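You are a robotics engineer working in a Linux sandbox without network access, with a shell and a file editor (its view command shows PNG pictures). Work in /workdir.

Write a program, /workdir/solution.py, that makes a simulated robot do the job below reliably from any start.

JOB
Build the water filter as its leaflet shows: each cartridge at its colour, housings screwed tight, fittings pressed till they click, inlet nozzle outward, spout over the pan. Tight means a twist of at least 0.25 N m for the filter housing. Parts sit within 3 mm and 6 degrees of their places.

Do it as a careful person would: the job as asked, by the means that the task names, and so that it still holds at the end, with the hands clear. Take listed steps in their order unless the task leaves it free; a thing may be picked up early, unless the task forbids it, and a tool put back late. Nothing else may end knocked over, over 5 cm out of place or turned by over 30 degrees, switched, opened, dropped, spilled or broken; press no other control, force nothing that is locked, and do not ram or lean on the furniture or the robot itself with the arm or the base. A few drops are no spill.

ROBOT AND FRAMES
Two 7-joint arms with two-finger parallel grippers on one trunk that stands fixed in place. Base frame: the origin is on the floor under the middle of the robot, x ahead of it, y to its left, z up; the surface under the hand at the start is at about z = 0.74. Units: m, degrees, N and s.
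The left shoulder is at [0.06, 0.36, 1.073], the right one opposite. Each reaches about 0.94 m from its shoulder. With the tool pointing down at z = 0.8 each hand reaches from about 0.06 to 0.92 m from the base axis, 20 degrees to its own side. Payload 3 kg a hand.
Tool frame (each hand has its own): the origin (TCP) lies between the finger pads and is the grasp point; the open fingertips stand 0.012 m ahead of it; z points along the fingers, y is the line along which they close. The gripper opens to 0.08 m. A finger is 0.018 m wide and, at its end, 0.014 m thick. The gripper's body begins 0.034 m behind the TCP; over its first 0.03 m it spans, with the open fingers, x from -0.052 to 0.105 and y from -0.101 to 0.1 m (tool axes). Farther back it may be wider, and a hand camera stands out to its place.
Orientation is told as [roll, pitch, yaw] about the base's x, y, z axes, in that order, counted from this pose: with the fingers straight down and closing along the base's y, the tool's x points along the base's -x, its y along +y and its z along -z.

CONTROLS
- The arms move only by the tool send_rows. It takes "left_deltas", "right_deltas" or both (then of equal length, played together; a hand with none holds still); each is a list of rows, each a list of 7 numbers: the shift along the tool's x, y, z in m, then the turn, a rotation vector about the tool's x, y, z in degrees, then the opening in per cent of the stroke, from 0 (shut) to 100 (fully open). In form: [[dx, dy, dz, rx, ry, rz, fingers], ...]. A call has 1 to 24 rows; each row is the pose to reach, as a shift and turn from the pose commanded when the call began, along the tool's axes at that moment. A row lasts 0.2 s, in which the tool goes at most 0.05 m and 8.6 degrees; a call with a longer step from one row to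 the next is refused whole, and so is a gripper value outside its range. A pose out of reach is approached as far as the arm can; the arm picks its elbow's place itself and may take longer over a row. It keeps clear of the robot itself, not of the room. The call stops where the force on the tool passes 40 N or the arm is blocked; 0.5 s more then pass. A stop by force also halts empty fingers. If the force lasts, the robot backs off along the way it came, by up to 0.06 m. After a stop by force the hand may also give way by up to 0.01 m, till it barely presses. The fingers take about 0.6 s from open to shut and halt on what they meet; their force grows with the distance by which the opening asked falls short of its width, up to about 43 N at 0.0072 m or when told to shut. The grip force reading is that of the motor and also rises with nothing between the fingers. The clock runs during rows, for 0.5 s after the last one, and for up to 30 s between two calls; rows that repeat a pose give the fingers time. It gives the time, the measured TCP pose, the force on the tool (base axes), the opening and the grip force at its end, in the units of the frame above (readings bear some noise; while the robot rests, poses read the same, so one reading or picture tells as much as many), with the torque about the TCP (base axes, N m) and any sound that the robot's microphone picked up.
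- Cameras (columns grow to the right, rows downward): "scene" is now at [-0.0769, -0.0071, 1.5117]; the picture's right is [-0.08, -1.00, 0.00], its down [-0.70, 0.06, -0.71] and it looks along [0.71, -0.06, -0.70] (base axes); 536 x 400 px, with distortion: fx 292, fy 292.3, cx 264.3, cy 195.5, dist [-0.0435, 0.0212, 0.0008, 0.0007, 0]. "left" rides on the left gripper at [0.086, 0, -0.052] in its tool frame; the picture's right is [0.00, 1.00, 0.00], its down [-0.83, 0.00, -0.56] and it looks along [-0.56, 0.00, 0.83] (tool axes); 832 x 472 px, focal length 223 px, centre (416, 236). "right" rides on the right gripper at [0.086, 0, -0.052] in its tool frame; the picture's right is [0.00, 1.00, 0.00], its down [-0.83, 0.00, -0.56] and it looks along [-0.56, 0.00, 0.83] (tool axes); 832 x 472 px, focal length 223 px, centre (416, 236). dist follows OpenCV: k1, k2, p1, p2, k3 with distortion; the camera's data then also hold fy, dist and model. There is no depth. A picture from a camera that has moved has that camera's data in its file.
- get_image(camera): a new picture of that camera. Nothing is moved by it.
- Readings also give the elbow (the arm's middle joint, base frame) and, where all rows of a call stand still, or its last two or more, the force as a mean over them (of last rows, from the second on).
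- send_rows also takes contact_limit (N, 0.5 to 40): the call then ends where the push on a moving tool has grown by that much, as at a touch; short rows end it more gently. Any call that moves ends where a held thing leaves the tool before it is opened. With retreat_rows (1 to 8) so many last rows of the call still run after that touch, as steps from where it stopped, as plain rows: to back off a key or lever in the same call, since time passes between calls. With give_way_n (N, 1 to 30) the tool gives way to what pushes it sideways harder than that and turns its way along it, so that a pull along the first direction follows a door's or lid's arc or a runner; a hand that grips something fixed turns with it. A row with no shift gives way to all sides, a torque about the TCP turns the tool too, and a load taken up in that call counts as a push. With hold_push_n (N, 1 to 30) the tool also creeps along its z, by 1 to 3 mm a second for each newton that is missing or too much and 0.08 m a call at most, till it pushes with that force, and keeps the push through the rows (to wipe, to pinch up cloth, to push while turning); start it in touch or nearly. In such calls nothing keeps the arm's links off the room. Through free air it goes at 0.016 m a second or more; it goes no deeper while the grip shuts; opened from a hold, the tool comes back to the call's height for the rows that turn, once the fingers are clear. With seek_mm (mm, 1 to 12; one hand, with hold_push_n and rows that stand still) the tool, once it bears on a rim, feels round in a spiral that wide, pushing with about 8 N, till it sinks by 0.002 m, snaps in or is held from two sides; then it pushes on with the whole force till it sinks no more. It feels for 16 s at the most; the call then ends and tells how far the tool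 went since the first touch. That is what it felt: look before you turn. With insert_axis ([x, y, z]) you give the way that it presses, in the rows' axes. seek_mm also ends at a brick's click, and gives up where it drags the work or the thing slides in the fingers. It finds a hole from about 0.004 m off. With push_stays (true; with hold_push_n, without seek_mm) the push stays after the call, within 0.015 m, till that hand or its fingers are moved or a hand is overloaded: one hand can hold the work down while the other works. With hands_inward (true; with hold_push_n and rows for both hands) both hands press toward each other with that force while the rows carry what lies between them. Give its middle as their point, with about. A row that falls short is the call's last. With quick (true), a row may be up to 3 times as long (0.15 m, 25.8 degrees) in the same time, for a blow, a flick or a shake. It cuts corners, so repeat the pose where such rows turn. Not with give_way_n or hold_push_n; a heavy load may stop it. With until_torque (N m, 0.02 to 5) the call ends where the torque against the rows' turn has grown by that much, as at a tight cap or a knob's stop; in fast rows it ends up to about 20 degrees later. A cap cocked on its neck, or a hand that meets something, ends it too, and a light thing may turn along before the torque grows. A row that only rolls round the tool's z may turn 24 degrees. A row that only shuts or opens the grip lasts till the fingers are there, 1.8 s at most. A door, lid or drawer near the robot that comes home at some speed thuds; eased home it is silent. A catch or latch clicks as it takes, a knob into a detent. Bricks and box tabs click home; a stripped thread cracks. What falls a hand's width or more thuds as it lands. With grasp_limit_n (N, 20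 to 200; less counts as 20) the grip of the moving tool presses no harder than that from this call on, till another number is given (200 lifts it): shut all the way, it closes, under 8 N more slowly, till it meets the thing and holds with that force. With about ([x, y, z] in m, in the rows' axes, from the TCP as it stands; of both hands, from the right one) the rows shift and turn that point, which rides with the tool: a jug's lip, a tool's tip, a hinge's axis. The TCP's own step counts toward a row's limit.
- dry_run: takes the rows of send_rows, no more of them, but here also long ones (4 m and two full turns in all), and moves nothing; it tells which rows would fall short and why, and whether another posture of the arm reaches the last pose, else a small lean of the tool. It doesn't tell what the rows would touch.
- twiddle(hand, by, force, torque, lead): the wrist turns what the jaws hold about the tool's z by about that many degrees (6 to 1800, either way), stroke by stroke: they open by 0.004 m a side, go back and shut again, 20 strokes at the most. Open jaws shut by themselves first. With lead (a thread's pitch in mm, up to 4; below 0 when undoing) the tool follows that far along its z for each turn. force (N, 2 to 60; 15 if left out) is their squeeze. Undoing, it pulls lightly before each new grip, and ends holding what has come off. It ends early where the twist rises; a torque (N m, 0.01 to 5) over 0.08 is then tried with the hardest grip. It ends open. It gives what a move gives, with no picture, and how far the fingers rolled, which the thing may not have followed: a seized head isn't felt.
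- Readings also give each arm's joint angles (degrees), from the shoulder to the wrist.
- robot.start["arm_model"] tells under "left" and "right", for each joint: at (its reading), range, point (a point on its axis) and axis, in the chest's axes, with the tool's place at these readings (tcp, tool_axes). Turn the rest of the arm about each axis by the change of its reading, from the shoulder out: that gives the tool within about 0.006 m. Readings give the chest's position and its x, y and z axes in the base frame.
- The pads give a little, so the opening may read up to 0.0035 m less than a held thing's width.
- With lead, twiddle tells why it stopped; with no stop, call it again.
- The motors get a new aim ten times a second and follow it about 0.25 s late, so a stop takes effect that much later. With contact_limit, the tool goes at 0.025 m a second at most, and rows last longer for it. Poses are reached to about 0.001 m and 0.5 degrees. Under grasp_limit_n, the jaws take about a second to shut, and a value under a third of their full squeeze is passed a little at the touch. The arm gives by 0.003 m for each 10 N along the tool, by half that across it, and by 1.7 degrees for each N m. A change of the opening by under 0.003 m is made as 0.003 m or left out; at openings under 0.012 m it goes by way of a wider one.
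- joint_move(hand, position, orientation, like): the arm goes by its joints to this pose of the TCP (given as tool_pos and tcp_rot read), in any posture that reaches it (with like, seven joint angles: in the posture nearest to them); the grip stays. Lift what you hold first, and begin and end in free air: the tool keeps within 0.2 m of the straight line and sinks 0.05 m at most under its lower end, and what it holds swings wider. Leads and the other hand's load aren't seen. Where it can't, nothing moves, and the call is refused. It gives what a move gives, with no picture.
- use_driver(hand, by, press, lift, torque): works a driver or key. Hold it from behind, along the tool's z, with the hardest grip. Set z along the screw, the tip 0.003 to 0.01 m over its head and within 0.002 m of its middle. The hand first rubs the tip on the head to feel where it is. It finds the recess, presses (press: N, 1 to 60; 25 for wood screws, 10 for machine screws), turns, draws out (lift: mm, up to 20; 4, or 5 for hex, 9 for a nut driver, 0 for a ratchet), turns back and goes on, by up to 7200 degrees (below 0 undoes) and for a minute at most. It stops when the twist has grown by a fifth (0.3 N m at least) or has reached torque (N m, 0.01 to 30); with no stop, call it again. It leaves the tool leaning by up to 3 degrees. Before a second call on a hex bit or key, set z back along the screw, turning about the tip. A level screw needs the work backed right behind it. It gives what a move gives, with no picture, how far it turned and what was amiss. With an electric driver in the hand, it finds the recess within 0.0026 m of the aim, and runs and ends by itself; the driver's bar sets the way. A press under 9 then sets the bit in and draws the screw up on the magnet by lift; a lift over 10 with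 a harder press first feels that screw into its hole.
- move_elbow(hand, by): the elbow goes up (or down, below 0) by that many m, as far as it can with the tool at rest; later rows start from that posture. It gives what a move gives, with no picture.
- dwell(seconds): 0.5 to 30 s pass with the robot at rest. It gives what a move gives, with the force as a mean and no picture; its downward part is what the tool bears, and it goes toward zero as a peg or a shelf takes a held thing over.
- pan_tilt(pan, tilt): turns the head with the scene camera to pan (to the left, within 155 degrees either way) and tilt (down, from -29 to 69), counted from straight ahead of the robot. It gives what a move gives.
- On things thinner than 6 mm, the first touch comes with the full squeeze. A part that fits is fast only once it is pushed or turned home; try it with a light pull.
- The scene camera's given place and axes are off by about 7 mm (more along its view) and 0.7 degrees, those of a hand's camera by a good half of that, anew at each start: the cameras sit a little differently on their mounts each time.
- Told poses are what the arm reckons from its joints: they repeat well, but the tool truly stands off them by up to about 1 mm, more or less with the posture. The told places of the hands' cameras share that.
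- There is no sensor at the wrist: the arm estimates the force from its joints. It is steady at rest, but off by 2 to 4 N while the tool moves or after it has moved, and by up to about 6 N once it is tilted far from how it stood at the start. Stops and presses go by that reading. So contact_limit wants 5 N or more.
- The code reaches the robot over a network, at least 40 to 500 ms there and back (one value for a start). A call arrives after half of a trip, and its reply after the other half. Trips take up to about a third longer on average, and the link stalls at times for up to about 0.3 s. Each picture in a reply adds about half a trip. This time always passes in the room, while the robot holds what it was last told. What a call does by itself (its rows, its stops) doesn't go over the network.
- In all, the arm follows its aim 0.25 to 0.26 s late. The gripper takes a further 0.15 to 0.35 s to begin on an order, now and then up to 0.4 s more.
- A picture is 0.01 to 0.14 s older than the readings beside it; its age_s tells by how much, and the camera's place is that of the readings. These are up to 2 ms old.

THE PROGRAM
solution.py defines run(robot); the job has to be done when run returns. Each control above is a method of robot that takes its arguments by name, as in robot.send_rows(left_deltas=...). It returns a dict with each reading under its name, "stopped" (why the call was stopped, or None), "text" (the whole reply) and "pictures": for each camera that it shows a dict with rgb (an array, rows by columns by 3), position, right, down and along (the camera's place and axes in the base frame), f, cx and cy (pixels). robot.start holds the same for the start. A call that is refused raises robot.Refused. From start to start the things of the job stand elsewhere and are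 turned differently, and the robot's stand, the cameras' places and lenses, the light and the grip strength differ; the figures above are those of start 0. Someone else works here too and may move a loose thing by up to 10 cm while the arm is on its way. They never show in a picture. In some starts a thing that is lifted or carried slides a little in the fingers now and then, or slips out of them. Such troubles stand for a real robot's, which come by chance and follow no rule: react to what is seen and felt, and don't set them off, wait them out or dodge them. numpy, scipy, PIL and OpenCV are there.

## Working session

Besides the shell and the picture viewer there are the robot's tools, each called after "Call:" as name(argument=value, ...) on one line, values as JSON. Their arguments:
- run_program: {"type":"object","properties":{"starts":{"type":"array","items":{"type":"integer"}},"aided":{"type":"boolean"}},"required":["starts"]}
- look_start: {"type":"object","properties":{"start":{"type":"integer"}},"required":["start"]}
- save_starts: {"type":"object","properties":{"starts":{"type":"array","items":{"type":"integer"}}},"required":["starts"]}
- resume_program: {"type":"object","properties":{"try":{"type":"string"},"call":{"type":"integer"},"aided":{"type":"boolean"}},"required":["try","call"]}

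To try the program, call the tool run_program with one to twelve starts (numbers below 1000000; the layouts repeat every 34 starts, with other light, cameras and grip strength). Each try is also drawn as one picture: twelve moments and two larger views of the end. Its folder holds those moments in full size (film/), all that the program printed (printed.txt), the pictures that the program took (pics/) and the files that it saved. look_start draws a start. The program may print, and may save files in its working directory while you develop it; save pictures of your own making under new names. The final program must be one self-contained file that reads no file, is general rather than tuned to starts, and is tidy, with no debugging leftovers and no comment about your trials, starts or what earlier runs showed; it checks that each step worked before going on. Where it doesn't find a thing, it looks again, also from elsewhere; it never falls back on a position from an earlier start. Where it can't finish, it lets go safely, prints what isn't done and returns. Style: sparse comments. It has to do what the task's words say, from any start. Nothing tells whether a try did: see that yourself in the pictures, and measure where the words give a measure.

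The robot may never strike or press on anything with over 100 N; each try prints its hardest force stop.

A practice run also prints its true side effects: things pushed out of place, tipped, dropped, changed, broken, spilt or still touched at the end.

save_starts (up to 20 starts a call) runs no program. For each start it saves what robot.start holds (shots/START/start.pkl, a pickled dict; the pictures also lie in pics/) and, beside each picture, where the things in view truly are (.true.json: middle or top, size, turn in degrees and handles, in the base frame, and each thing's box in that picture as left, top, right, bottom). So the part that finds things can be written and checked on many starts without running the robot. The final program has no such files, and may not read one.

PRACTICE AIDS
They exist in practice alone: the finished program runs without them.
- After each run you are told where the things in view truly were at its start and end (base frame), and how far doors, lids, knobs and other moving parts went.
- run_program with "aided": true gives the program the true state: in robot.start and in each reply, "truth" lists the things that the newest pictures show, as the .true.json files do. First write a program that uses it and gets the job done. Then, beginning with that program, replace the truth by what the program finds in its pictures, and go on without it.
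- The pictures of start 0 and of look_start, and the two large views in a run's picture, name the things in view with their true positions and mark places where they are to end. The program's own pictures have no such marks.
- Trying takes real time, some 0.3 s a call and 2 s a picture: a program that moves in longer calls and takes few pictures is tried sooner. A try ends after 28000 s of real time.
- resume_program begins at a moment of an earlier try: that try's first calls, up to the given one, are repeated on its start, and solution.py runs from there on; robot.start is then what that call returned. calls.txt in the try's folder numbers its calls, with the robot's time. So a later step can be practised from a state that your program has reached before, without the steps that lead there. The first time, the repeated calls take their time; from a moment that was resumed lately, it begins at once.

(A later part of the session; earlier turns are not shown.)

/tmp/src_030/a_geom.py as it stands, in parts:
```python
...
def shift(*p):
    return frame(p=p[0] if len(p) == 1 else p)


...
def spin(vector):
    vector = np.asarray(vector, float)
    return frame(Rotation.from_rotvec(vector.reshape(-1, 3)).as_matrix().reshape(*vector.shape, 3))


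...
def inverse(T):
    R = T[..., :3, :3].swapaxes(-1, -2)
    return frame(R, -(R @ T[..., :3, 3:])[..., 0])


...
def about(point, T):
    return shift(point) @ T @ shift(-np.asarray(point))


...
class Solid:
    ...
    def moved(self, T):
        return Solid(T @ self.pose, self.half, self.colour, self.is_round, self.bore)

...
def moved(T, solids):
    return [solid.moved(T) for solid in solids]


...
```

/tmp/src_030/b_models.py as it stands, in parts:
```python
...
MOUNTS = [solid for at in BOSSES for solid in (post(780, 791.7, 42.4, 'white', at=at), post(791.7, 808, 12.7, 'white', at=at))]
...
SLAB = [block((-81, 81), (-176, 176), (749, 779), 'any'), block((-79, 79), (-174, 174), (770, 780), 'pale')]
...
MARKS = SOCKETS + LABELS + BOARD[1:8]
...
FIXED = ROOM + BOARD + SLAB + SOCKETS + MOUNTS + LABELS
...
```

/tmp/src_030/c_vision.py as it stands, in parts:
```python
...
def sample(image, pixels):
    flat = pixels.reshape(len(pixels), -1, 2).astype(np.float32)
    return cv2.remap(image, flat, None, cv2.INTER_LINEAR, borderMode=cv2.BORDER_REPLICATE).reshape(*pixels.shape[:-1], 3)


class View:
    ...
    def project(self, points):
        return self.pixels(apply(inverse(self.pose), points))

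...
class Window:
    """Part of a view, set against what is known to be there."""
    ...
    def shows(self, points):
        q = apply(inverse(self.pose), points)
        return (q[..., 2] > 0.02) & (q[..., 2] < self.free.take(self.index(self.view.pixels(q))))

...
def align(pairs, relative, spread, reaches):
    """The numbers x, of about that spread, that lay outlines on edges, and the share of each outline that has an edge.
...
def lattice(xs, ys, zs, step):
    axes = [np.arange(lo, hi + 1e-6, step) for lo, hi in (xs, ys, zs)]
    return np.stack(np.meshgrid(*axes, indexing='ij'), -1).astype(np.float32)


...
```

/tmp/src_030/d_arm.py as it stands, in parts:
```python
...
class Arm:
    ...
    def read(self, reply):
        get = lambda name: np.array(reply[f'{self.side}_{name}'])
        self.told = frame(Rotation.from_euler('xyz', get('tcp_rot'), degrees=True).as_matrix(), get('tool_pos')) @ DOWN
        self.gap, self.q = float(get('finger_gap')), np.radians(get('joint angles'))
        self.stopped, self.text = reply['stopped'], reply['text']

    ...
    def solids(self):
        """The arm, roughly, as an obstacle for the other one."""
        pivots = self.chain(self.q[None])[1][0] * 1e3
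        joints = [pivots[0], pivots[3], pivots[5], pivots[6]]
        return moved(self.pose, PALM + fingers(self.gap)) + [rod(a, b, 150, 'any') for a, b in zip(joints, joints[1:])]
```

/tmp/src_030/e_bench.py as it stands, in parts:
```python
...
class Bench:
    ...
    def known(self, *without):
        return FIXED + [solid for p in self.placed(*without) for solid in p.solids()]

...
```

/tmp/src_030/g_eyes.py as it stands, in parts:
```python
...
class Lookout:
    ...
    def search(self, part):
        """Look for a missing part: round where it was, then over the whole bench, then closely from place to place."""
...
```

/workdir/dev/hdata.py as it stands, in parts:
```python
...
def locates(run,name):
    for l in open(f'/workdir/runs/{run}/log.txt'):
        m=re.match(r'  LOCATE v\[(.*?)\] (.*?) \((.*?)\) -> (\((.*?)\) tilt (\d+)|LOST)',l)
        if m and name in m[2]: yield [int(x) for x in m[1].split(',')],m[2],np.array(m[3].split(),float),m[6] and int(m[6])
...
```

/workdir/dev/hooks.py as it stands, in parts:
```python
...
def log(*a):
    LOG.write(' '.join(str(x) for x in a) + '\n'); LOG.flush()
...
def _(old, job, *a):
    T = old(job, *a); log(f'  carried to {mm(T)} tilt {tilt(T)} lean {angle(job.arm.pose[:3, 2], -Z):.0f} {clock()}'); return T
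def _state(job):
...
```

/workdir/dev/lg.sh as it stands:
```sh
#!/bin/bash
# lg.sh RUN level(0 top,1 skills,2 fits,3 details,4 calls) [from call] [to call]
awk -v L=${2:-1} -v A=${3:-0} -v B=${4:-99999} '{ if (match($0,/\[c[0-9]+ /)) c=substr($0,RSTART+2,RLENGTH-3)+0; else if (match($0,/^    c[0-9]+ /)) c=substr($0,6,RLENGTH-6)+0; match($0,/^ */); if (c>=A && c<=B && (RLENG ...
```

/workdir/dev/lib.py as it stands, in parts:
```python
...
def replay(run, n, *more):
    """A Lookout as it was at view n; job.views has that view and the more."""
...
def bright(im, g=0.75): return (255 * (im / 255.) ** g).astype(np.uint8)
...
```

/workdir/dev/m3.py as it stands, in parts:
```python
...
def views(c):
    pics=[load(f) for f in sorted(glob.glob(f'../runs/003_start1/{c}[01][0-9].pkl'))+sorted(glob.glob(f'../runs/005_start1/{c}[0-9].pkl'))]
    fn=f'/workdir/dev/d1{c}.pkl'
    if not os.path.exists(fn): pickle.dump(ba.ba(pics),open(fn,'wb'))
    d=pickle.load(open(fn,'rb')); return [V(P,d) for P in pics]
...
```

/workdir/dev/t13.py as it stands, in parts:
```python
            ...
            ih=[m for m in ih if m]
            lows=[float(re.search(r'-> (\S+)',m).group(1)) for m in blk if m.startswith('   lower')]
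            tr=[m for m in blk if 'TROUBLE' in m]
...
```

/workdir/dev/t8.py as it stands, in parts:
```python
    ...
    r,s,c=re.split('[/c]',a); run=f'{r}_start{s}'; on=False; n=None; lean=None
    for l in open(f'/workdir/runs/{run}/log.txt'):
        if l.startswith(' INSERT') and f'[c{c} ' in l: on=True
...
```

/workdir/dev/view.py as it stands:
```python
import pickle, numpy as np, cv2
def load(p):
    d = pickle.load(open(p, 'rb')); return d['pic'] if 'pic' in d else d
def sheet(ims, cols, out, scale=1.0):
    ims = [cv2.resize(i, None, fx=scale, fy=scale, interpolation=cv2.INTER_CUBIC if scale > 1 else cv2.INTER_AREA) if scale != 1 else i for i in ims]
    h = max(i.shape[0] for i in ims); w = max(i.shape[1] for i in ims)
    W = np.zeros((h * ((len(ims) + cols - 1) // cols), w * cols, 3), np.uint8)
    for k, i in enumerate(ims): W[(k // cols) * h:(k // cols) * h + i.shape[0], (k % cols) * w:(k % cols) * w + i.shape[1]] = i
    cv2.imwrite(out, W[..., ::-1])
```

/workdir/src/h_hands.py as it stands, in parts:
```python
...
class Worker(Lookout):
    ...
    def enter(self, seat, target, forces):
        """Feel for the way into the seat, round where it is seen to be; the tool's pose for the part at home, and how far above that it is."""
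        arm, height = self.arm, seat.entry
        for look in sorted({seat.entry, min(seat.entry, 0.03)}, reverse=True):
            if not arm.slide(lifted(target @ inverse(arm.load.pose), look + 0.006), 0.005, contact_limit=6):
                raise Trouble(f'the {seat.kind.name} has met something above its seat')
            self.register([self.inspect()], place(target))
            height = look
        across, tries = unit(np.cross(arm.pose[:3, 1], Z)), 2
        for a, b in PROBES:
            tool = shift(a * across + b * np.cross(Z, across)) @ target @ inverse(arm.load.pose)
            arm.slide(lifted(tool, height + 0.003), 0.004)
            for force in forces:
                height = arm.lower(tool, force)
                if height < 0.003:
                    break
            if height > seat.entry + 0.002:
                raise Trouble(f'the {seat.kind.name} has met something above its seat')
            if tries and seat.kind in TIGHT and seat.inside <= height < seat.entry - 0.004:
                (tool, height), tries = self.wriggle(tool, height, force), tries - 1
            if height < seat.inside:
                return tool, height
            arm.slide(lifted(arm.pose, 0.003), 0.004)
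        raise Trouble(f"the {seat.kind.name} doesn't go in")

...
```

View /workdir/dev/o.png

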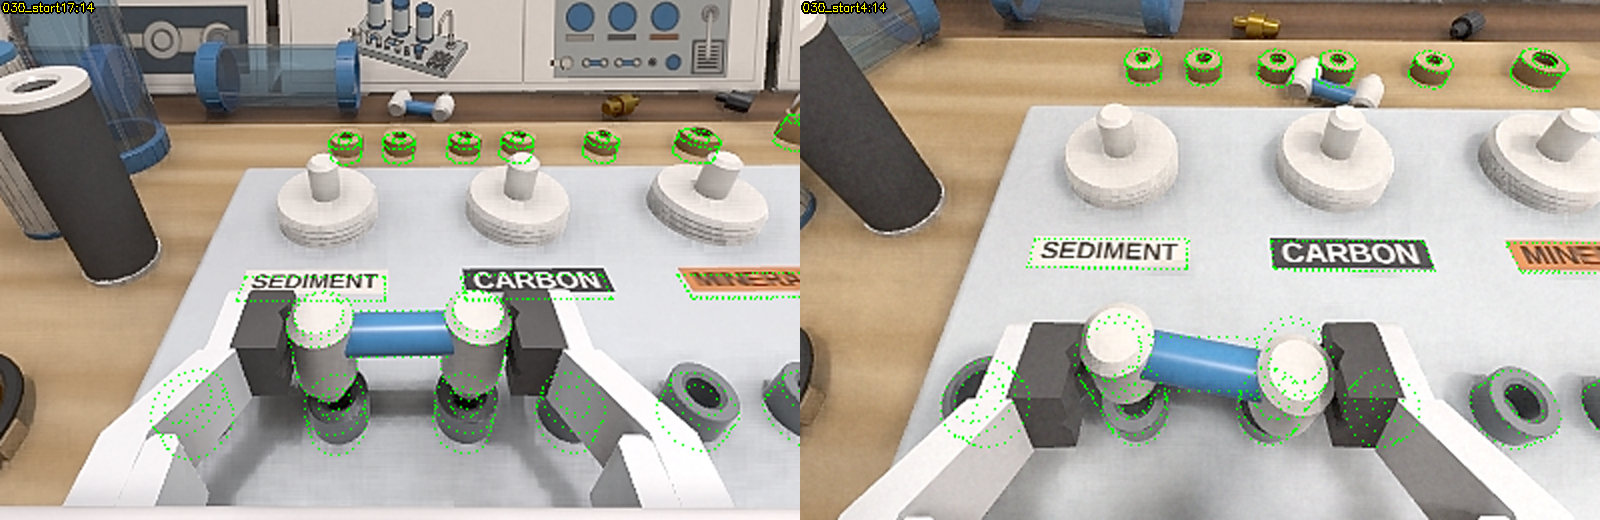

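```bash
cd /workdir; cat > dev/t15.py <<'E'
# insertion outcome by kind, width and lean at the seat
import re,sys,glob,collections
T=collections.defaultdict(list)
for f in sorted(sum([glob.glob(f'/workdir/runs/{r}_start*/log.txt') for r in sys.argv[1:]],[])):
    L=open(f,errors='ignore').read().split('\n')
    for i,l in enumerate(L):
        if l.startswith(' TAKE direct'):
            blk=[]
            for m in L[i+1:]:
                if m.startswith(('==',' RECOVER')): break
                blk.append(m)
            c=[re.search(r'lean (\d+)',m) for m in blk if 'carried' in m]
            lows=[m for m in blk if m.startswith(('   lower 6','   lower 5'))]
            if not c or not lows or 'ring' in l: continue
            m=re.match(r' TAKE direct (.*) \S+ [lr] w(\d+)',l); lean=int(c[0].group(1))
            T[m.group(1).split()[-1],m.group(2),0 if lean<25 else 45 if lean<65 else 80].append(str(len(lows))+'!'*any('TROUBLE' in m for m in blk))
for k in sorted(T): print(k,len(T[k]),' '.join(f'{a}x{n}' for a,n in sorted(collections.Counter(T[k]).items(),key=lambda t:int(t[0].strip('!')))))
E
dev/py dev/t15.py 024 025 030
cat > dev/t16.py <<'E'
# registration with height and tilt free, on the views before insertions
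from lib import *
import re
def reg(job,point,spread,reaches):
    arm=job.arm; v=job.views[0]; cover=job.bench.known()[len(FIXED):]+SLAB+MOUNTS+(moved(arm.pose,arm.load.solids()) if arm.load else [])
    w=Window(v,cover,np.array([0.04,0,0.78]),0.2); cam=inverse(w.pose)[None]
    slid=lambda x: shift(x[:3])@about(point,spin(x[3:]))
    x,e=align([(w,MARKS)],lambda x:cam@slid(x),spread,reaches); return x,e
for run in sys.argv[1:]:
    L=open(f'/workdir/runs/{run}/log.txt',errors='ignore').read().split('\n')
    for i,l in enumerate(L):
        if 'carried to' in l and int(re.search(r'lean (\d+)',l).group(1))>=int(os.environ.get('LEAN',50)):
            blk=[m for m in L[i+1:i+14] if not m.startswith('    c')]
            if not blk or 'INHAND' not in blk[0] or 'register' not in blk[1]: continue
            n=int(re.search(r'v(\d+)',blk[0]).group(1)); job=replay(run,n); point=np.array(re.search(r'\((.*?)\)',l).group(1).split(),float)/1e3
            a,ea=reg(job,point,(1e-3,1e-3,1e-6,1e-6,1e-6,2.5e-3),(3,2.5,2,1.5)); b,eb=reg(job,point,(1e-3,1e-3,1e-3,3e-3,3e-3,2.5e-3),(4,3,2.5,2,1.5))
            print(run[4:],n,job.arm.load.kind.name[-6:],re.search(r'lean \d+',l).group(0),(a[:2]*1e3).round(1),'%.2f'%ea.mean(),'|',(b*1e3).round(1),'%.2f'%eb.mean(),'|',[float(re.search(r'-> (\S+)',m).group(1)) for m in blk if 'lower' in m][:2])
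E
dev/py dev/t16.py 030_start{1,3,4,6,8,10,12,16,17,18}
```

```text
('cartridge', '32', 0) 64 1x56 2x1 3x2 5x2 7x1 11!x2
('collar', '33', 0) 27 1x20 3x2 7x1 11!x3 11x1
('collar', '33', 45) 1 1x1
('elbow', '27', 0) 25 1x24 11!x1
('elbow', '27', 80) 1 1x1
('elbow', '44', 45) 1 1x1
('grid', '2', 0) 25 1x18 2x3 3x2 11!x2
('housing', '51', 0) 23 1x23
('housing', '51', 80) 26 1x26
('housing', '55', 45) 8 1x8
('housing', '55', 80) 1 1x1
('knob', '30', 0) 23 1x22 3x1
('knob', '30', 45) 2 1x2
('pan', '60', 0) 28 1x13 2x11 11!x4
('sieve', '11', 0) 26 1x15 2x5 4x2 6x3 12x1
('sieve', '11', 45) 2 1x2
('spout', '10', 0) 5 1x5
('spout', '10', 45) 1 7!x1
('spout', '9', 0) 7 1x6 1!x1
('spout', '9', 45) 3 1x2 11!x1
('spout', '9', 80) 3 1x2 4!x1
('stopper', '16', 0) 4 1x3 2x1
('stopper', '16', 45) 14 1x10 2x2 3x1 11!x1
('stopper', '16', 80) 8 1x8
('tube', '10', 0) 28 1x28
('tube', '51', 0) 4 1x4
('tube', '51', 80) 26 1x19 1!x3 5x1 11!x3
('valve', '18', 0) 3 1x3
('valve', '18', 80) 23 1x22 1!x1
start1 52  valve lean 82 [-1.  -0.2] 0.71 | [-1.1 -0.3 -0.3  0.4 -4.3  1.5] 0.76 | [7.3, 4.1]
start1 78 p knob lean 55 [-0.5  0.5] 0.63 | [-0.7  0.5  0.  -0.1 -3.   0.6] 0.64 | [9.7, 2.7]
start1 146 ousing lean 90 [-0.1  0.7] 0.35 | [-0.3  0.4 -0.4  1.2  0.7 -0.2] 0.38 | [6.8]
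start1 155 ousing lean 90 [-0.4  0. ] 0.74 | [-0.2  0.2 -0.6  0.4  1.2 -0.8] 0.79 | [6.7]
start1 164 spout lean 60 [-0.1 -0.7] 0.59 | [ 0.  -1.2  0.5 -3.9 -1.9 -1.8] 0.64 | [12.7, 1.3]
start3 14 k tube lean 90 [-0.3  0.3] 0.73 | [-0.2  0.1 -0.4 -0.6 -1.4 -0.3] 0.74 | [1.4, 1.3]
start3 43 topper lean 75 [-0.9  0.4] 0.74 | [-0.9  0.3 -0.3  0.5 -1.8  0.1] 0.75 | [-0.1, -0.3]
start3 52  valve lean 83 [-0.2  0.1] 0.73 | [-0.   0.1 -0.5 -0.3 -2.7 -0.8] 0.77 | [6.9, 3.4]
start3 153 ousing lean 60 [-0.1 -0.1] 0.61 | [-0.1 -0.  -0.1 -0.3  0.2  1.1] 0.61 | [7.6]
start3 162 ousing lean 67 [ 0.3 -0.3] 0.65 | [ 0.3 -0.2  0.2 -0.3 -0.4  0. ] 0.61 | [8.1]
start3 171 spout lean 61 [-0.6  1.2] 0.53 | [-0.1 -0.1  0.7 -1.1 -0.3 -0.2] 0.58 | [1.4]
start3 275 spout lean 75 [ 0.3 -0.7] 0.66 | [-0.2 -0.5 -0.7  1.6 -0.5 -0.9] 0.68 | [14.9, 13.9]
start4 14 k tube lean 75 [ 0.9 -0.4] 0.69 | [ 0.7  0.   0.1 -1.4 -3.3 -0.8] 0.77 | [8.7, 8.4]
start4 66 topper lean 75 [-0.7 -0.4] 0.69 | [-0.4 -0.5 -0.6 -0.8 -1.6  0.5] 0.73 | [-0.1, -0.2]
start4 82  valve lean 90 [1.1 0.2] 0.63 | [ 0.5  0.4  0.6 -1.1 -4.   1.4] 0.78 | [9.2, 5.6]
start4 160 ousing lean 68 [0.2 0.3] 0.69 | [ 0.1  0.2 -0.1  0.2 -0.1  0.5] 0.68 | [8.0]
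start4 192 spout lean 89 [0.1 1.4] 0.73 | [ 0.2  0.8  0.1  2.6  0.4 -0.4] 0.74 | [0.4, -2.5]
start6 19 k tube lean 75 [-0.3  0.1] 0.76 | [-0.3  0.1 -0.1 -0.1 -1.2  0.5] 0.77 | [1.3, 0.2]
start6 52  valve lean 90 [-0.7 -0.5] 0.66 | [-0.9 -0.9 -0.1  3.3 -5.2 -0.9] 0.77 | [6.3, 3.6]
start6 147 ousing lean 82 [0.1 0.6] 0.49 | [ 0.1  0.4 -0.2  0.7  0.1  0.5] 0.53 | [7.9]
start6 156 ousing lean 75 [ 0.7 -0.4] 0.75 | [ 0.7 -0.4 -0.1 -0.2 -0.5 -1.8] 0.75 | [7.9]
start8 23 k tube lean 75 [-0.3 -0.5] 0.73 | [-0.5 -0.2  0.1 -0.9 -2.2  0.4] 0.76 | [1.6, 0.3]
start8 78  valve lean 82 [-0.3 -0.2] 0.75 | [-0.4 -0.2 -0.  -0.3 -2.9 -0.8] 0.77 | [6.0, 2.9]
start8 179 ousing lean 75 [ 0.6 -0. ] 0.68 | [ 0.6 -0.1  0.4 -0.  -0.5  0.3] 0.70 | [8.7]
start8 190 spout lean 83 [0.  0.4] 0.72 | [ 0.1  0.3 -0.3  1.6  0.9  0.6] 0.73 | [11.7, -0.1]
start10 52  valve lean 82 [-0.7 -0. ] 0.72 | [-0.6 -0.  -0.4 -0.4 -3.3  0.7] 0.75 | [6.2, 3.1]
start10 136 ousing lean 59 [-0.1  0.1] 0.69 | [-0.   0.  -0.2 -0.1  0.2  0.3] 0.69 | [11.6]
start10 145 ousing lean 83 [-0.4 -0.2] 0.49 | [-0.3 -0.1 -0.2 -0.4  0.4  0.3] 0.50 | [7.2]
start12 19 k tube lean 75 [-0.4  0. ] 0.73 | [-0.5  0.1 -0.  -0.2 -3.8  0.7] 0.77 | [1.9, 1.7]
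start12 58 topper lean 53 [-0.3 -0.2] 0.71 | [-0.3 -0.2  0.2  1.5  1.2  0.7] 0.71 | [8.4, 8.1]
start12 67  valve lean 82 [-0.5 -0. ] 0.74 | [-0.4 -0.1 -0.4 -0.3 -1.5  0.3] 0.77 | [5.9, 3.4]
start12 160 ousing lean 67 [ 0.2 -0.1] 0.49 | [ 0.2 -0.1  0.  -0.1 -0.2 -0.1] 0.51 | [8.0]
start12 169 spout lean 60 [-0.2  1.3] 0.65 | [ 0.4  0.5  0.6 -1.  -0.2  1.5] 0.70 | [14.8, 14.8]
start12 170 spout lean 60 [-0.2  0.5] 0.54 | [-0.   0.   0.5 -2.4  2.5  0.6] 0.55 | [16.7, 16.8]
start12 181 spout lean 74 [ 0.8 -0.5] 0.65 | [ 1.1 -0.6  0.3 -1.4  0.3  3.1] 0.67 | [14.6, 14.6]
start16 26 k tube lean 75 [-0.8  0. ] 0.75 | [-0.7 -0.3 -0.2  0.7 -1.5  0.9] 0.76 | [6.9, 1.4]
start16 201 ousing lean 67 [-0.1  0.2] 0.68 | [ 2.   0.1 -0.2 -0.1 -1.2 -2.1] 0.47 | [8.4]
start17 14 k tube lean 90 [ 1.9 -0.4] 0.37 | [ 1.7 -0.7  1.4 -1.  -9.3 -1.6] 0.78 | [10.6, 10.5]
start17 25 k tube lean 90 [ 1.5 -0.6] 0.36 | [ 2.1 -0.9  1.4 -1.7 -7.  -1.2] 0.78 | [10.5, 10.5]
start17 36 k tube lean 90 [ 0.8 -0.3] 0.34 | [ 2.4 -0.6  1.5 -0.7 -8.3 -2.2] 0.76 | [9.9, 9.4]
start17 77 topper lean 63 [1.1 0. ] 0.60 | [ 0.7  0.   0.4  2.8 -4.5  1. ] 0.75 | [5.8, 3.9]
start17 89  valve lean 82 [ 0.2 -0.3] 0.75 | [ 0.1 -0.3 -0.1 -0.  -2.8  0.3] 0.77 | [5.9, 3.3]
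start17 185 ousing lean 67 [2.3 0.5] 0.57 | [ 2.2  0.7  0.3 -0.3 -2.2  2.3] 0.62 | [8.6]
start17 194 ousing lean 83 [0.6 0. ] 0.65 | [ 0.5  0.   0.3  0.2 -0.7  1.1] 0.68 | [8.4]
start17 203 spout lean 75 [0.3 0.5] 0.59 | [ 0.4 -0.7  0.6  2.  -0.3 -1.3] 0.67 | [16.3, 16.8]
start18 19 k tube lean 90 [-1.2  1.4] 0.63 | [-0.7  0.5 -0.9 -0.2 -0.9  0. ] 0.74 | [4.1, 0.8]
start18 63 topper lean 75 [-1.   0.4] 0.64 | [-0.5  0.2 -1.  -0.4 -0.9  1.5] 0.76 | [-0.1, -1.5]
start18 87  valve lean 82 [0.1 0.1] 0.66 | [ 0.5 -0.1 -0.9 -0.3 -1.7 -0.8] 0.77 | [5.1, 3.2]
start18 171 ousing lean 82 [0.2 0.4] 0.55 | [ 0.2  0.3 -0.1  0.5 -0.1  0.5] 0.54 | [6.6]
start18 180 ousing lean 88 [-0.3  0.1] 0.85 | [-0.3  0.1  0.   0.2  0.2 -0. ] 0.85 | [7.0]
start18 189 spout lean 60 [0.3 1.9] 0.59 | [ 1.   0.9  0.7  0.6 -0.1  1.7] 0.66 | [1.1, -0.0]
```

```bash
cd /workdir; f(){ W=150 dev/lg.sh $1 3 $2 $3 | grep -a -v "plan \|audit\|==" | awk '/lower/{printf "%s ", $5; l=1; next} {if(l)print ""; l=0; print}'; }; f 030_start6 491 590; f 030_start16 888 1092
```

```text
DONE tap knob off [0. 0. 0.] turn 0.0 [c491 t828.6 r989 u173]
 TAKE direct drip pan 1.5 r w60+16 lean 8 tcp (0.0 0.0 11.5) [c491 t828.6 r992 u174]
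  LOCATE v[74, 75] drip pan (-121.0 -232.5 754.3) -> (-121.3 -232.2 754.2) tilt 9 turn 2.6 q 0.74 e 0.64 f 0.91 s 1.9 lead 0.66
  INHAND v76 (-0.8 0.0 11.3) d [-0.3 -0.1  0.2] r [ 0.  -0.7  0.2] #0 q 0.60 e 0.50 f 0.89 s 1.0 lead 1.00
 INSERT drip pan [c508 t850.9 r1007 u177]
  carried to (-40.0 -135.0 788.7) tilt 0 lean 3 [c511 t856.3 r1011 u177]
  INHAND v77 (-1.1 -0.1 11.5) d [-0.1 -0.   0.1] r [ 0.1 -0.1  0.2] #0 q 0.60 e 0.50 f 0.78 s 1.0 lead 1.00
   register [0.6 0.4] -0.3 n 488 e 0.63
3.8 4.8 3.8 5.4 4.2 5.9 3.9 5.2 3.6 5.2 5.1 
 TROUBLE the drip pan doesn't go in
 RECOVER drip pan [c547 t903.4 r1044 u178]
 SET_DOWN  [c547 t903.4 r1044 u178]
  carried to (-160.0 -120.0 749.3) tilt 0 lean 3 [c551 t908.6 r1048 u178]
1.1 
  LOCATE v[78, 79] drip pan (-159.8 -119.9 750.4) -> (-160.7 -121.2 749.0) tilt 0 turn 0.6 q 0.73 e 0.63 f 0.92 s 2.2 lead 0.72
 TAKE direct drip pan 1.2 r w60+16 lean 0 tcp (0.0 0.0 9.5) [c560 t923.8 r1062 u181]
  LOCATE v[80, 81] drip pan (-160.7 -121.2 749.0) -> (-160.1 -120.8 749.0) tilt 0 turn 0.1 q 0.72 e 0.62 f 0.94 s 1.9 lead 0.64
  INHAND v82 (-0.4 0.0 9.8) d [-0.4 -0.1 -0. ] r [ 0.  -0.4  0.1] #2 q 0.61 e 0.51 f 0.91 s 1.0 lead 1.00
 INSERT drip pan [c576 t945.4 r1076 u183]
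  carried to (-40.0 -135.0 788.7) tilt 0 lean 0 [c579 t950.1 r1079 u184]
  INHAND v83 (-0.8 -0.1 9.8) d [-0.1  0.   0. ] r [ 0.  -0.1  0.1] #0 q 0.59 e 0.49 f 0.83 s 1.0 lead 1.00
   register [0.6 0.6] -0.4 n 508 e 0.66
-0.5 
   register [0.4 0.2] -0.2 n 1547 e 0.72
  LOCATE v[84, 85] drip pan (-40.0 -134.9 788.2) -> (-40.1 -135.4 789.3) tilt 2 turn 2.0 q 0.67 e 0.57 f 0.75 s 2.2 lead 0.50
DONE sealing ring off [ 0.4 -0.6  0.4] turn 0.2 [c888 t1692.7 r2203 u442]
 TAKE direct drip grid 1.5 r w2+16 lean 0 tcp (0.0 0.0 14.4) [c888 t1692.7 r2209 u443]
  LOCATE v[142, 143] drip grid (-65.0 -300.2 761.3) -> (-64.4 -300.7 761.3) tilt 0 turn 0.1 q 0.69 e 0.59 f 0.91 s 1.9 lead 0.71
  INHAND v144 (0.8 0.0 14.5) d [-0.2  0.  -0.8] r [-0.1 -0.3  0.1] #0 q 0.87 e 0.77 f 0.63 s 0.6 lead 1.00
 INSERT drip grid [c905 t1719.4 r2231 u447]
  carried to (-40.0 -135.0 794.2) tilt 0 lean 0 [c908 t1725.9 r2236 u447]
  INHAND v145 (0.7 0.0 13.7) d [ 0.2  0.  -0.2] r [-0.  0. -0.] #0 q 0.75 e 0.70 f 0.19 s 0.6 lead 1.00
   register [0.6 0.2] -1.0 n 744 e 0.71
15.2 15.7 15.6 16.1 4.6 4.3 4.5 4.7 4.4 4.7 4.5 
 TROUBLE the drip grid doesn't go in
 RECOVER drip grid [c944 t1778.4 r2270 u448]
 SET_DOWN  [c944 t1778.4 r2270 u448]
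  carried to (-160.0 -120.0 752.6) tilt 0 lean 0 [c948 t1784.9 r2273 u449]
3.3 
  LOCATE v[146, 147] drip grid (-160.0 -119.7 755.9) -> (-160.1 -119.6 752.3) tilt 0 turn 0.1 q 0.73 e 0.63 f 0.75 s 2.0 lead 0.78
 TAKE direct drip grid 1.5 r w2+16 lean 0 tcp (0.0 0.0 14.4) [c958 t1801.0 r2282 u452]
  LOCATE v[148, 149] drip grid (-160.1 -119.6 752.3) -> (-159.9 -119.5 752.3) tilt 0 turn 0.0 q 0.70 e 0.60 f 0.84 s 1.9 lead 0.72
  INHAND v150 (-0.1 0.0 14.3) d [-0.1 -0.  -0.5] r [ 0.1 -0.2 -0.1] #0 q 0.75 e 0.65 f 0.42 s 0.6 lead 1.00
 INSERT drip grid [c974 t1822.8 r2294 u455]
  carried to (-40.0 -135.0 794.2) tilt 0 lean 0 [c977 t1828.2 r2297 u456]
  INHAND v151 (-0.2 -0.0 13.8) d [ 0.1  0.  -0.3] r [-0.1 -0.   0.1] #0 q 0.82 e 0.76 f 0.26 s 0.6 lead 1.00
   register [0.8 0.4] -0.9 n 734 e 0.72
1.8 
   register [0.3 0.2] -0.7 n 1976 e 0.64
  LOCATE v[152, 153] drip grid (-40.0 -134.3 796.1) -> (-40.4 -134.1 796.6) tilt 0 turn 0.1 q 0.73 e 0.63 f 0.62 s 2.0 lead 0.67
DONE drip grid off [-0.4  0.9  2.3] turn 0.3 [c990 t1846.9 r2309 u459]
 TAKE direct sediment cartridge 0.5 l w32+16 lean 0 tcp (0.0 0.0 25.2) [c990 t1846.9 r2326 u471]
  LOCATE v[154, 155] sediment cartridge (39.4 296.9 796.5) -> (36.8 300.4 800.7) tilt 0 turn 0.4 q 0.68 e 0.58 f 0.74 s 1.6 lead 1.00
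  INHAND v156 (0.8 0.0 25.4) d [0.1 0.1 1.1] r [-0.3 -0.1  0. ] #0 q 0.73 e 0.63 f 0.52 s 1.2 lead 1.00
 INSERT sediment cartridge [c1009 t1889.2 r2346 u474]
  carried to (40.0 125.0 838.8) tilt 0 lean 0 [c1012 t1895.4 r2351 u474]
  INHAND v157 (0.9 0.1 26.5) d [-0.3 -0.   0.1] r [-0.1 -0.1  0. ] #0 q 0.75 e 0.65 f 0.48 s 1.3 lead 1.00
   register [ 1.  -0.5] -2.0 n 698 e 0.71
19.8 19.8 17.9 19.8 18.7 19.7 16.6 19.7 17.3 19.8 16.7 
 TROUBLE the sediment cartridge doesn't go in
 RECOVER sediment cartridge [c1048 t1942.4 r2381 u475]
 SET_DOWN  [c1048 t1942.4 r2381 u475]
  carried to (-160.0 120.0 787.8) tilt 0 lean 1 [c1052 t1948.7 r2385 u476]
1.7 
  LOCATE v[158, 159] sediment cartridge (-159.6 119.2 789.5) -> (-160.8 116.5 787.5) tilt 0 turn 0.1 q 0.65 e 0.55 f 0.84 s 2.0 lead 1.00
 TAKE direct sediment cartridge 0.6 l w32+16 lean 0 tcp (0.0 0.0 25.2) [c1061 t1962.8 r2409 u491]
  LOCATE v[160, 161] sediment cartridge (-160.8 116.5 787.5) -> (-160.8 116.3 787.5) tilt 0 turn 0.0 q 0.66 e 0.56 f 0.81 s 1.6 lead 1.00
  INHAND v162 (0.2 0.0 25.3) d [ 0.5 -0.2 -1.3] r [ 0.1 -0.3  0. ] #0 q 0.76 e 0.66 f 0.63 s 1.3 lead 1.00
 INSERT sediment cartridge [c1077 t1996.8 r2421 u493]
  carried to (40.0 125.0 838.8) tilt 0 lean 0 [c1080 t2002.5 r2424 u493]
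  INHAND v163 (0.7 -0.2 24.0) d [ 1.1 -0.4  0.3] r [-0.1 -0.6 -0. ] #0 q 0.78 e 0.68 f 0.57 s 1.3 lead 1.00
   register [ 0.8 -0.5] -1.4 n 574 e 0.61
0.7 
   register [ 0.6 -0.5] -1.1 n 1820 e 0.60
  LOCATE v[164, 165] sediment cartridge (39.9 124.8 839.5) -> (40.4 124.4 839.4) tilt 0 turn 0.1 q 0.66 e 0.56 f 0.84 s 2.0 lead 1.00
```

```bash
cd /workdir; W=190 dev/lg.sh 030_start6 4 390 428 | grep -a -v "plan \|audit\|==" | sed -n '14,36p'; W=190 dev/lg.sh 030_start10 4 392 400 | grep -a "stopped\|joint" ; grep -a "FOUND spout (" runs/030_start{6,10}/log.txt
```

```text
    c403 696.1 r send_ {'contact_limit': 9} p=(137.1 -329.2 777.0) F=[0.0, 1.0, -1.0] gap=49.3 
    c404 697.5 r send_ {'contact_limit': 7} p=(138.0 -329.5 772.8) F=[-1.0, 2.0, 0.0] gap=49.3 
    c405 699.3 r send_  p=(138.0 -329.5 773.0) F=[-1.0, 2.0, 0.0] gap=32.5 
    c406 701.0 r send_ {'contact_limit': 10} p=(138.0 -329.5 780.8) F=[0.0, 1.0, -0.0] gap=32.5 
    c407 702.0 r send_  p=(137.7 -329.5 812.6) F=[-2.0, 1.0, -2.0] gap=32.5 
    c408 703.2 r dwell  p=(137.8 -329.6 812.6) F=[-2.0, 1.0, -2.0] gap=32.5 
  INHAND v61 (4.4 0.0 9.7) d [-0.5 -0.1 -1. ] r [-0.  -0.1  0. ] #0 q 0.00 e 0.74 f -0.22 s 1.0 lead 1.00
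 INSERT spout collar [c409 t703.2 r892 u159]
    c410 706.5 r send_  p=(137.8 -329.4 940.5) F=[0.0, 1.0, -1.0] gap=32.5 
    c411 708.0 r joint  p=(45.7 -134.0 939.7) F=[-1.0, 1.0, -1.0] gap=32.5 dq=1 
    c412 709.3 r send_  p=(45.9 -134.1 888.4) F=[-1.0, 1.0, -0.0] gap=32.5 
    c413 711.7 r send_ {'contact_limit': 9} p=(46.5 -134.8 873.3) F=[-1.0, 1.0, 2.0] gap=32.5 ! ['stopped in row 9 (right hand): touch']
 TROUBLE the arm was stopped on its way: stopped in row 9 (right hand): the force on the tool changed by as much as was asked; the commanded pose now lies on the row's line, as far along as 
 RECOVER spout collar [c413 t711.7 r898 u160]
 SET_DOWN  [c413 t711.7 r898 u160]
    c414 713.6 r send_ {'contact_limit': 9} p=(45.5 -134.4 879.5) F=[0.0, -1.0, -1.0] gap=32.5 
    c415 714.6 r send_  p=(45.6 -134.0 899.4) F=[-0.0, 0.0, -2.0] gap=32.5 
    c416 715.9 r joint  p=(-39.4 -134.1 899.8) F=[1.0, -1.0, -1.0] gap=32.5 dq=1 
    c417 717.6 r send_  p=(-39.4 -134.0 805.8) F=[-1.0, -0.0, -1.0] gap=32.5 
  carried to (-40.0 -135.0 784.8) tilt 0 lean 15 [c417 t717.6 r903 u160]
    c418 721.9 r send_ {'contact_limit': 5} p=(-39.0 -134.1 795.1) F=[-2.0, -0.0, 0.0] gap=32.5 ! ['stopped in row 18 (right hand): touch']
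   lower 5 N -> 0.9 clicks 4 xy [-0.  -0.2]
    c419 723.1 r send_  p=(-38.9 -134.3 795.6) F=[-1.0, -1.0, 3.0] gap=36.4 
    c397 676.8 r joint  p=(47.9 -132.1 940.2) F=[0.0, 2.0, 0.0] gap=32.8 dq=1 
    c399 680.5 r send_ {'contact_limit': 9} p=(48.0 -132.6 872.9) F=[-0.0, 2.0, 3.0] gap=32.8 ! ['stopped in row 9 (right hand): touch']
 TROUBLE the arm was stopped on its way: stopped in row 9 (right hand): the force on the tool changed by as much as was asked; the commanded pose now lies on the row's line, as far along as 
runs/030_start6/log.txt:  FOUND spout (152.3 -186.5 829.9) tilt 3 az -150 least 0.55 last q 0.55 e 0.50 f 0.22 s 6.5 lead 0.28
runs/030_start10/log.txt:  FOUND spout (152.3 -185.7 829.9) tilt 2 az -160 least 0.55 last q 0.50 e 0.41 f 0.35 s 5.0 lead 0.29
```

```bash
cd /workdir; g(){ W=${5:-170} dev/lg.sh $1 ${4:-2} $2 $3 | grep -a -v "audit\|==\|register"; echo; }; g 030_start1 344 380; g 030_start3 656 700; g 030_start4 304 400 2 260; g 030_start8 389 430; g 030_start17 835 890; grep -a -h "force.*passed\|4[0-9] N" runs/030_start17/log.txt | cut -c1-250 | head -3
```

```text
DONE tap valve off [0. 0. 0.] turn 0.0 [c344 t600.4 r747 u137]
  plan direct inlet elbow (67.4 -282.5 762.6) tilt 90  none 14.2s
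  plan stand inlet elbow (67.4 -282.5 762.6) tilt 90  7.7 r w27+10 lean 33 17.9s
 TAKE stand inlet elbow 11.7 r w27+10 lean 33 tcp (8.6 -5.1 4.3) [c344 t600.4 r779 u147]
  LOCATE v[53, 54] inlet elbow (67.4 -282.5 762.6) -> (68.2 -282.9 762.6) tilt 90 turn 0.0 q 0.72 e 0.62 f 0.95 s 1.7 lead 0.62
  INHAND v55 (1.1 -0.0 11.6) d [-0.4  0.4 -1.7] r [-1.8 -2.5 -0.4] #15 q 0.76 e 0.67 f 0.34 s 0.6 lead 1.00
 SET_DOWN  [c364 t636.5 r796 u149]
 trouble in set_down the place is out of reach
 TROUBLE the place is out of reach
 RECOVER inlet elbow [c364 t636.5 r796 u149]
 SET_DOWN  [c364 t636.5 r796 u149]
  carried to (-160.0 60.0 753.9) tilt 90 lean 30 [c367 t643.3 r801 u150]
  LOCATE v[56, 57] inlet elbow (-160.2 59.9 756.3) -> (-159.8 60.6 753.6) tilt 90 turn 0.2 q 0.78 e 0.68 f 0.95 s 1.9 lead 0.82
  plan direct inlet elbow (-159.8 60.6 753.6) tilt 90  none 8.9s
  plan stand inlet elbow (-159.8 60.6 753.6) tilt 90  3.4 r w27+16 lean 45 4.0s
 TAKE stand inlet elbow 7.4 r w27+16 lean 45 tcp (3.9 -1.1 -4.0) [c377 t658.8 r826 u158]

DONE sealing ring off [-0.5  0.3  0.8] turn 0.5 [c656 t1176.6 r1390 u263]
  plan direct drip grid (-97.0 -343.6 757.0) tilt 11  2.1 r w2+16 lean 11 4.5s
 TAKE direct drip grid 2.1 r w2+16 lean 11 tcp (0.0 0.0 14.4) [c656 t1176.6 r1394 u264]
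  LOCATE v[103, 104] drip grid (-97.0 -343.6 757.0) -> LOST q 0.35 e 0.27 f 0.29 s 1.9 lead 0.50
 STUDY drip grid [c666 t1192.3 r1409 u266]
  LOCATE v[103, 105, 106, 107] drip grid (-97.0 -343.6 757.0) -> LOST q 0.30 e 0.20 f 0.41 s 5.1 lead 1.00
 TROUBLE the drip grid isn't where it was
 RECOVER drip grid [c684 t1227.6 r1430 u269]
 SEARCH drip grid [c684 t1227.6 r1430 u269]
  FOUND drip grid (-142.2 -281.1 752.3) tilt 0 az -104 least 0.58 last q 0.82 e 0.72 f 0.64 s 3.5 lead 0.42
 STUDY drip grid [c693 t1238.2 r1443 u273]

DONE inlet sieve off [-0.3 -0.6 -0.1] turn 2.3 [c304 t623.1 r727 u119]
  plan direct flush stopper (198.1 -89.0 747.8) tilt 90  none 1.1s
  plan stand flush stopper (198.1 -89.0 747.8) tilt 90  none 1.3s
  plan fetch flush stopper (198.1 -89.0 747.8) tilt 90  4.0 r w25+16 lean 16 13.7s
 TAKE fetch flush stopper 12.0 r w25+16 lean 16 tcp (6.0 -6.1 0.9) [c304 t623.1 r743 u124]
  LOCATE v[41, 42] flush stopper (198.1 -89.0 747.8) -> LOST q 0.29 e 0.32 f -0.11 s 2.0 lead 0.60
 STUDY flush stopper [c316 t651.0 r756 u125]
  LOCATE v[41, 43, 44, 45] flush stopper (198.1 -89.0 747.8) -> LOST q -0.00 e 0.00 f -0.24 s 0.0 lead 1.00
 TROUBLE the flush stopper isn't where it was
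 RECOVER flush stopper [c329 t675.5 r771 u127]
 SEARCH flush stopper [c329 t675.5 r771 u127]
  FOUND flush stopper (205.4 -157.5 747.8) tilt 90 az -57 least 0.58 last q 0.77 e 0.67 f 0.51 s 3.8 lead 0.61
 STUDY flush stopper [c339 t690.9 r782 u129]
  LOCATE v[49, 50, 51, 52] flush stopper (205.4 -157.5 747.8) -> (205.5 -157.0 747.8) tilt 90 turn 0.2 q 0.73 e 0.63 f 0.51 s 5.6 lead 0.64
  plan direct flush stopper (205.5 -157.0 747.8) tilt 90  none 0.8s
  plan stand flush stopper (205.5 -157.0 747.8) tilt 90  none 0.6s
  plan fetch flush stopper (205.5 -157.0 747.8) tilt 90  none 3.9s
 MAKE_ROOM  [c359 t722.9 r804 u133]
  plan direct flush stopper (205.5 -157.0 747.8) tilt 90 w/o none 0.9s
  plan stand flush stopper (205.5 -157.0 747.8) tilt 90 w/o none 1.0s
  plan fetch flush stopper (205.5 -157.0 747.8) tilt 90 w/o 2.2 r w25+16 lean 19 8.0s
  plan direct flush stopper (205.5 -157.0 747.8) tilt 90 w/o none 0.9s
  plan stand flush stopper (205.5 -157.0 747.8) tilt 90 w/o none 1.0s
  plan fetch flush stopper (205.5 -157.0 747.8) tilt 90 w/o 2.2 r w25+16 lean 19 5.9s
  plan stand spout (152.2 -185.9 829.9) tilt 2  none 0.0s
  plan fetch spout (152.2 -185.9 829.9) tilt 2  6.6 r w9+24 lean 75 3.6s
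 TAKE fetch spout 14.6 r w9+24 lean 75 tcp (0.0 -2.0 -5.5) [c359 t722.9 r826 u143]
  LOCATE v[53, 54] spout (152.2 -185.9 829.9) -> (152.4 -185.5 830.0) tilt 2 turn 2.2 q 0.64 e 0.54 f 0.60 s 2.6 lead 1.00
  INHAND v55 (5.6 0.0 0.9) d [-0.3  0.1 -0.4] r [-0.5  0.3 -0.2] #0 q 0.63 e 0.53 f 0.63 s 2.5 lead 1.00
 SET_DOWN  [c379 t768.2 r849 u146]
 trouble in set_down joint_move was refused: it found no way there; nothing moved
 TROUBLE joint_move was refused: it found no way there; nothing moved
 RECOVER flush stopper [c382 t776.3 r855 u147]
 SET_DOWN  [c382 t776.3 r855 u147]
  carried to (-230.0 -360.0 753.1) tilt 92 lean 18 [c384 t781.6 r858 u147]
  LOCATE v[56, 57] spout (-230.0 -360.0 753.9) -> (-230.0 -359.2 748.8) tilt 92 turn 0.8 q 0.57 e 0.47 f 0.77 s 4.8 lead 1.00
  plan direct flush stopper (205.5 -157.0 747.8) tilt 90  none 1.0s
  plan stand flush stopper (205.5 -157.0 747.8) tilt 90  none 0.9s
  plan fetch flush stopper (205.5 -157.0 747.8) tilt 90  2.2 r w25+16 lean 19 8.1s
 TAKE fetch flush stopper 10.2 r w25+16 lean 19 tcp (2.0 -9.3 -0.0) [c395 t804.0 r884 u153]

  plan direct tap valve (-162.9 -53.8 748.7) tilt 90  5.3 r w18+16 lean 0 4.2s
 TAKE direct tap valve 5.3 r w18+16 lean 0 tcp (-5.6 2.3 4.8) [c389 t733.2 r952 u186]
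  LOCATE v[63, 64] tap valve (-162.9 -53.8 748.7) -> LOST q 0.25 e 0.23 f 0.06 s 2.0 lead 0.47
 STUDY tap valve [c398 t748.4 r960 u187]
  LOCATE v[63, 65, 66, 67] tap valve (-162.9 -53.8 748.7) -> LOST q -0.00 e 0.14 f -0.57 s 5.0 lead 1.00
 TROUBLE the tap valve isn't where it was
 RECOVER tap valve [c413 t773.5 r975 u189]
 SEARCH tap valve [c413 t773.5 r975 u189]
  FOUND tap valve (-217.4 -65.7 748.8) tilt 90 az 146 least 0.58 last q 0.65 e 0.55 f 0.89 s 3.1 lead 0.03
 STUDY tap valve [c423 t786.9 r983 u191]

DONE tap knob off [0. 0. 0.] turn 0.0 [c835 t1453.8 r1670 u292]
  plan direct drip pan (-370.3 -66.6 770.1) tilt 40  3.9 l w56+16 lean 69 8.7s
 TAKE direct drip pan 3.9 l w56+16 lean 69 tcp (0.0 0.0 11.5) [c835 t1453.8 r1679 u294]
  LOCATE v[111, 112] drip pan (-370.3 -66.6 770.1) -> LOST q 0.00 e 0.31 f 0.00 s 0.0 lead 0.38
 STUDY drip pan [c846 t1471.8 r1693 u295]
  LOCATE v[111, 113, 114, 115] drip pan (-370.3 -66.6 770.1) -> LOST q 0.12 e 0.14 f -0.05 s 2.6 lead 1.00
 TROUBLE the drip pan isn't where it was
 RECOVER drip pan [c864 t1501.3 r1716 u298]
 SEARCH drip pan [c864 t1501.3 r1716 u298]
  FOUND drip pan (-212.2 -232.3 749.0) tilt 0 az 64 least 0.58 last q 0.62 e 0.57 f 0.21 s 1.7 lead 0.16
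 STUDY drip pan [c875 t1515.6 r1740 u303]

    c599 1047.8 l send_ {'contact_limit': 34} p=(-56.1 -28.8 806.6) F=[-3.0, 2.0, 7.0] gap=14.7 ! ['stopped in row 17 (left hand): the force on the tool passed its limit at 41 N (the readings are from after the stop)']
```

```bash
cd /workdir; for r in runs/030_start*; do awk '/^MISSING/{exit} /FOUND/ && !/least 0.(55|6) /{print FILENAME, $0}' $r/log.txt; done | cut -c10-150 | sed 's/.log.txt   FOUND//'; grep -a "FOUND drip pan" runs/030_start17/log.txt; W=200 dev/lg.sh 030_start17 3 566 621 | grep -a -v "plan \|audit\|=="; W=200 dev/lg.sh 030_start16 3 123 230 | grep -a -v "plan \|audit\|==" | tail -n +6 | head -40
```

```text
start10 inlet elbow (50.1 -250.1 769.0) tilt 0 az -122 least 0.54 last q 0.72 e 0.62 f 0.77 s 6.1 lead 0.34
start17 flush stopper (216.7 -181.2 747.7) tilt 90 az -132 least 0.46 last q 0.68 e 0.63 f 0.23 s 10.0 lead 0.34
start3 filter housing (106.1 384.1 776.6) tilt 90 az -102 least 0.48 last q 0.65 e 0.55 f 0.83 s 4.7 lead 0.47
  FOUND drip pan (-370.3 -66.6 770.1) tilt 40 az 180 least 0.6 last q 0.66 e 0.56 f 0.97 s 1.5 lead 0.39
  FOUND drip pan (-212.2 -232.3 749.0) tilt 0 az 64 least 0.58 last q 0.62 e 0.57 f 0.21 s 1.7 lead 0.16
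 TAKE direct flush stopper 4.5 l w16+16 lean 15 tcp (0.9 -7.9 9.9) [c566 t987.5 r1232 u225]
  LOCATE v[74, 75] flush stopper (-160.9 -59.8 747.7) -> (-160.2 -59.8 748.2) tilt 78 turn 11.8 q 0.78 e 0.68 f 0.72 s 2.0 lead 0.76
  INHAND v76 (-5.0 0.0 11.7) d [-0. -0. -0.] r [-0.   0.1 -0. ] #0 q 0.56 e 0.46 f 0.68 s 0.8 lead 1.00
 INSERT flush stopper [c585 t1016.9 r1249 u227]
  carried to (-50.0 -24.0 794.7) tilt 0 lean 63 [c589 t1025.2 r1255 u227]
  INHAND v77 (-5.0 -0.0 11.6) d [-1.  -0.  -1.3] r [ 0. -0.  0.] #1 q 0.45 e 0.43 f 0.06 s 0.8 lead 1.00
   register [1.9 0.3] -0.2 n 1327 e 0.61
   lower 6 N -> 5.8 clicks 2 xy [0.8 0.7]
   lower 12 N -> 3.9 clicks 2 xy [-0.5 -0.4]
   lower 20 N -> 2.3 clicks 2 xy [-1.1 -0.4]
   lower 20 N -> 2.2 clicks 2 xy [-1.1 -0.6]
   lower 27 N -> 2.2 clicks 2 xy [-1.1 -0.7]
    c599 1047.8 l send_ {'contact_limit': 34} p=(-56.1 -28.8 806.6) F=[-3.0, 2.0, 7.0] gap=14.7 ! ['stopped in row 17 (left hand): the force on the tool passed its limit at 41 N (the readings are from
   lower 34 N -> 2.0 clicks 2 xy [-0.9 -0.9]
   register [1.  1.3] -3.6 n 2012 e 0.46
  LOCATE v[78, 79] flush stopper (-50.8 -24.8 796.7) -> (-49.9 -25.5 794.2) tilt 1 turn 1.5 q 0.68 e 0.68 f 0.01 s 2.1 lead 0.82
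 PRESS flush stopper [c610 t1061.7 r1283 u230]
   register [0.8 0.5] 0.5 n 1521 e 0.68
   lower 20 N -> 0.9 clicks 3 xy [ 0.6 -0.7]
DONE flush stopper off [0. 0. 0.] turn 0.0 [c621 t1078.3 r1291 u230]
 TAKE fetch tap valve 10.6 l w32+16 lean 17 tcp (-8.0 -2.1 0.0) [c621 t1078.3 r1308 u235]
  INHAND v26 (-7.5 0.1 9.1) d [ 0.2 -0.  -0.3] r [ 0.1 -0.1 -0. ] #0 q 0.84 e 0.74 f 0.79 s 0.9 lead 1.00
   register [-0.8  0. ] 0.4 n 1450 e 0.75
   lower 6 N -> 6.9 clicks 0 xy [0.3 0. ]
   lower 12 N -> 1.4 clicks 0 xy [0.3 0. ]
   lower 20 N -> 1.3 clicks 0 xy [0.6 0. ]
    c153 315.0 r send_ {'contact_limit': 27} p=(-55.2 91.7 803.5) F=[-5.0, -5.0, 26.0] gap=49.7 ! ['heard: snap']
   lower 27 N -> -3.5 clicks 1 xy [ 1.4 -0.4]
 TROUBLE the arm was stopped on its way: stopped in row 2 (right hand): the force on the tool changed by as much as was asked; the commanded pose now lies on the row's line, as far along as the tool g
 RECOVER link tube [c155 t318.5 r604 u120]
 PRESS link tube [c157 t322.9 r605 u120]
   register [-0.5 -0.8] -1.2 n 1374 e 0.77
   lower 20 N -> 1.3 clicks 1 xy [0.3 0.3]
   lower 27 N -> 1.4 clicks 1 xy [1.6 1. ]
   lower 34 N -> 1.3 clicks 1 xy [2.7 2.1]
   register [-0.3 -0. ] -1.2 n 2286 e 0.66
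  LOCATE v[28, 29] link tube (-48.5 91.6 794.3) -> (-50.1 92.2 798.9) tilt 0 turn 0.7 q 0.76 e 0.66 f 0.90 s 2.1 lead 1.00
 PRESS link tube [c174 t354.1 r628 u122]
   register [-0.7 -0. ] -0.7 n 1430 e 0.73
   lower 20 N -> 1.4 clicks 1 xy [ 0.4 -0.1]
   lower 27 N -> 1.4 clicks 1 xy [0.1 0.2]
   lower 34 N -> 1.3 clicks 1 xy [-0.6  0.2]
   register [0.1 0.3] -2.2 n 2228 e 0.68
  LOCATE v[31, 32] link tube (-50.1 92.2 798.9) -> (-50.2 92.2 798.9) tilt 0 turn 0.2 q 0.75 e 0.65 f 0.85 s 2.1 lead 1.00
 TAKE direct link tube 0.3 l w10+16 lean 0 tcp (0.0 0.0 9.4) [c192 t385.8 r656 u127]
  LOCATE v[33, 34] link tube (-50.2 92.2 798.9) -> (-49.6 92.5 799.9) tilt 0 turn 0.2 q 0.73 e 0.63 f 0.80 s 1.4 lead 0.79
 TROUBLE the link tube holds against a pull
 RECOVER link tube [c211 t419.5 r673 u128]
 RECONSIDER link tube [c212 t421.1 r673 u128]
 STUDY link tube [c214 t425.6 r675 u128]
  LOCATE v[35, 36, 37, 38] link tube (-50.2 92.3 799.9) -> (-50.0 92.1 797.7) tilt 0 turn 0.3 q 0.78 e 0.68 f 0.86 s 4.6 lead 0.87
DONE link tube off [-0.   0.1  0. ] turn 0.0 [c230 t449.4 r689 u131]
 MAKE_ROOM  [c230 t449.4 r700 u136]
 TAKE stand filter housing 5.2 l w51+16 lean 0 tcp (0.0 0.0 35.4) [c230 t449.4 r746 u149]
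```

```bash
cd /workdir; cat > dev/t17.py <<'E'
from lib import *
out=[]
for run,ns in (('030_start17',(111,113,114,116,117)),('030_start6',(1,6,78,79,158))):
    G=lattice((-0.5,0.3),(-0.7,0.7),(0.74,0.74),0.002)[::-1,::-1,0]; tot=0; cnt=1e-3
    for n in ns:
        job=replay(run,n); v=job.views[0]; w=Window(v,[]); s=w.shows(G)[...,None]
        tot=tot+s*sample(v.rgb.astype(np.float32),v.project(G)); cnt=cnt+s
    im=np.ascontiguousarray(bright((tot/cnt).astype(np.uint8)))
    for x in (-0.3,-0.35,-0.4): cv2.line(im,(0,int((0.3-x)/0.002)),(700,int((0.3-x)/0.002)),(0,255,0),1)
    out.append(im)
cv2.imwrite('dev/o.png',np.hstack(out)[...,::-1])
E
dev/py dev/t17.py
```

```text
(no output)
```

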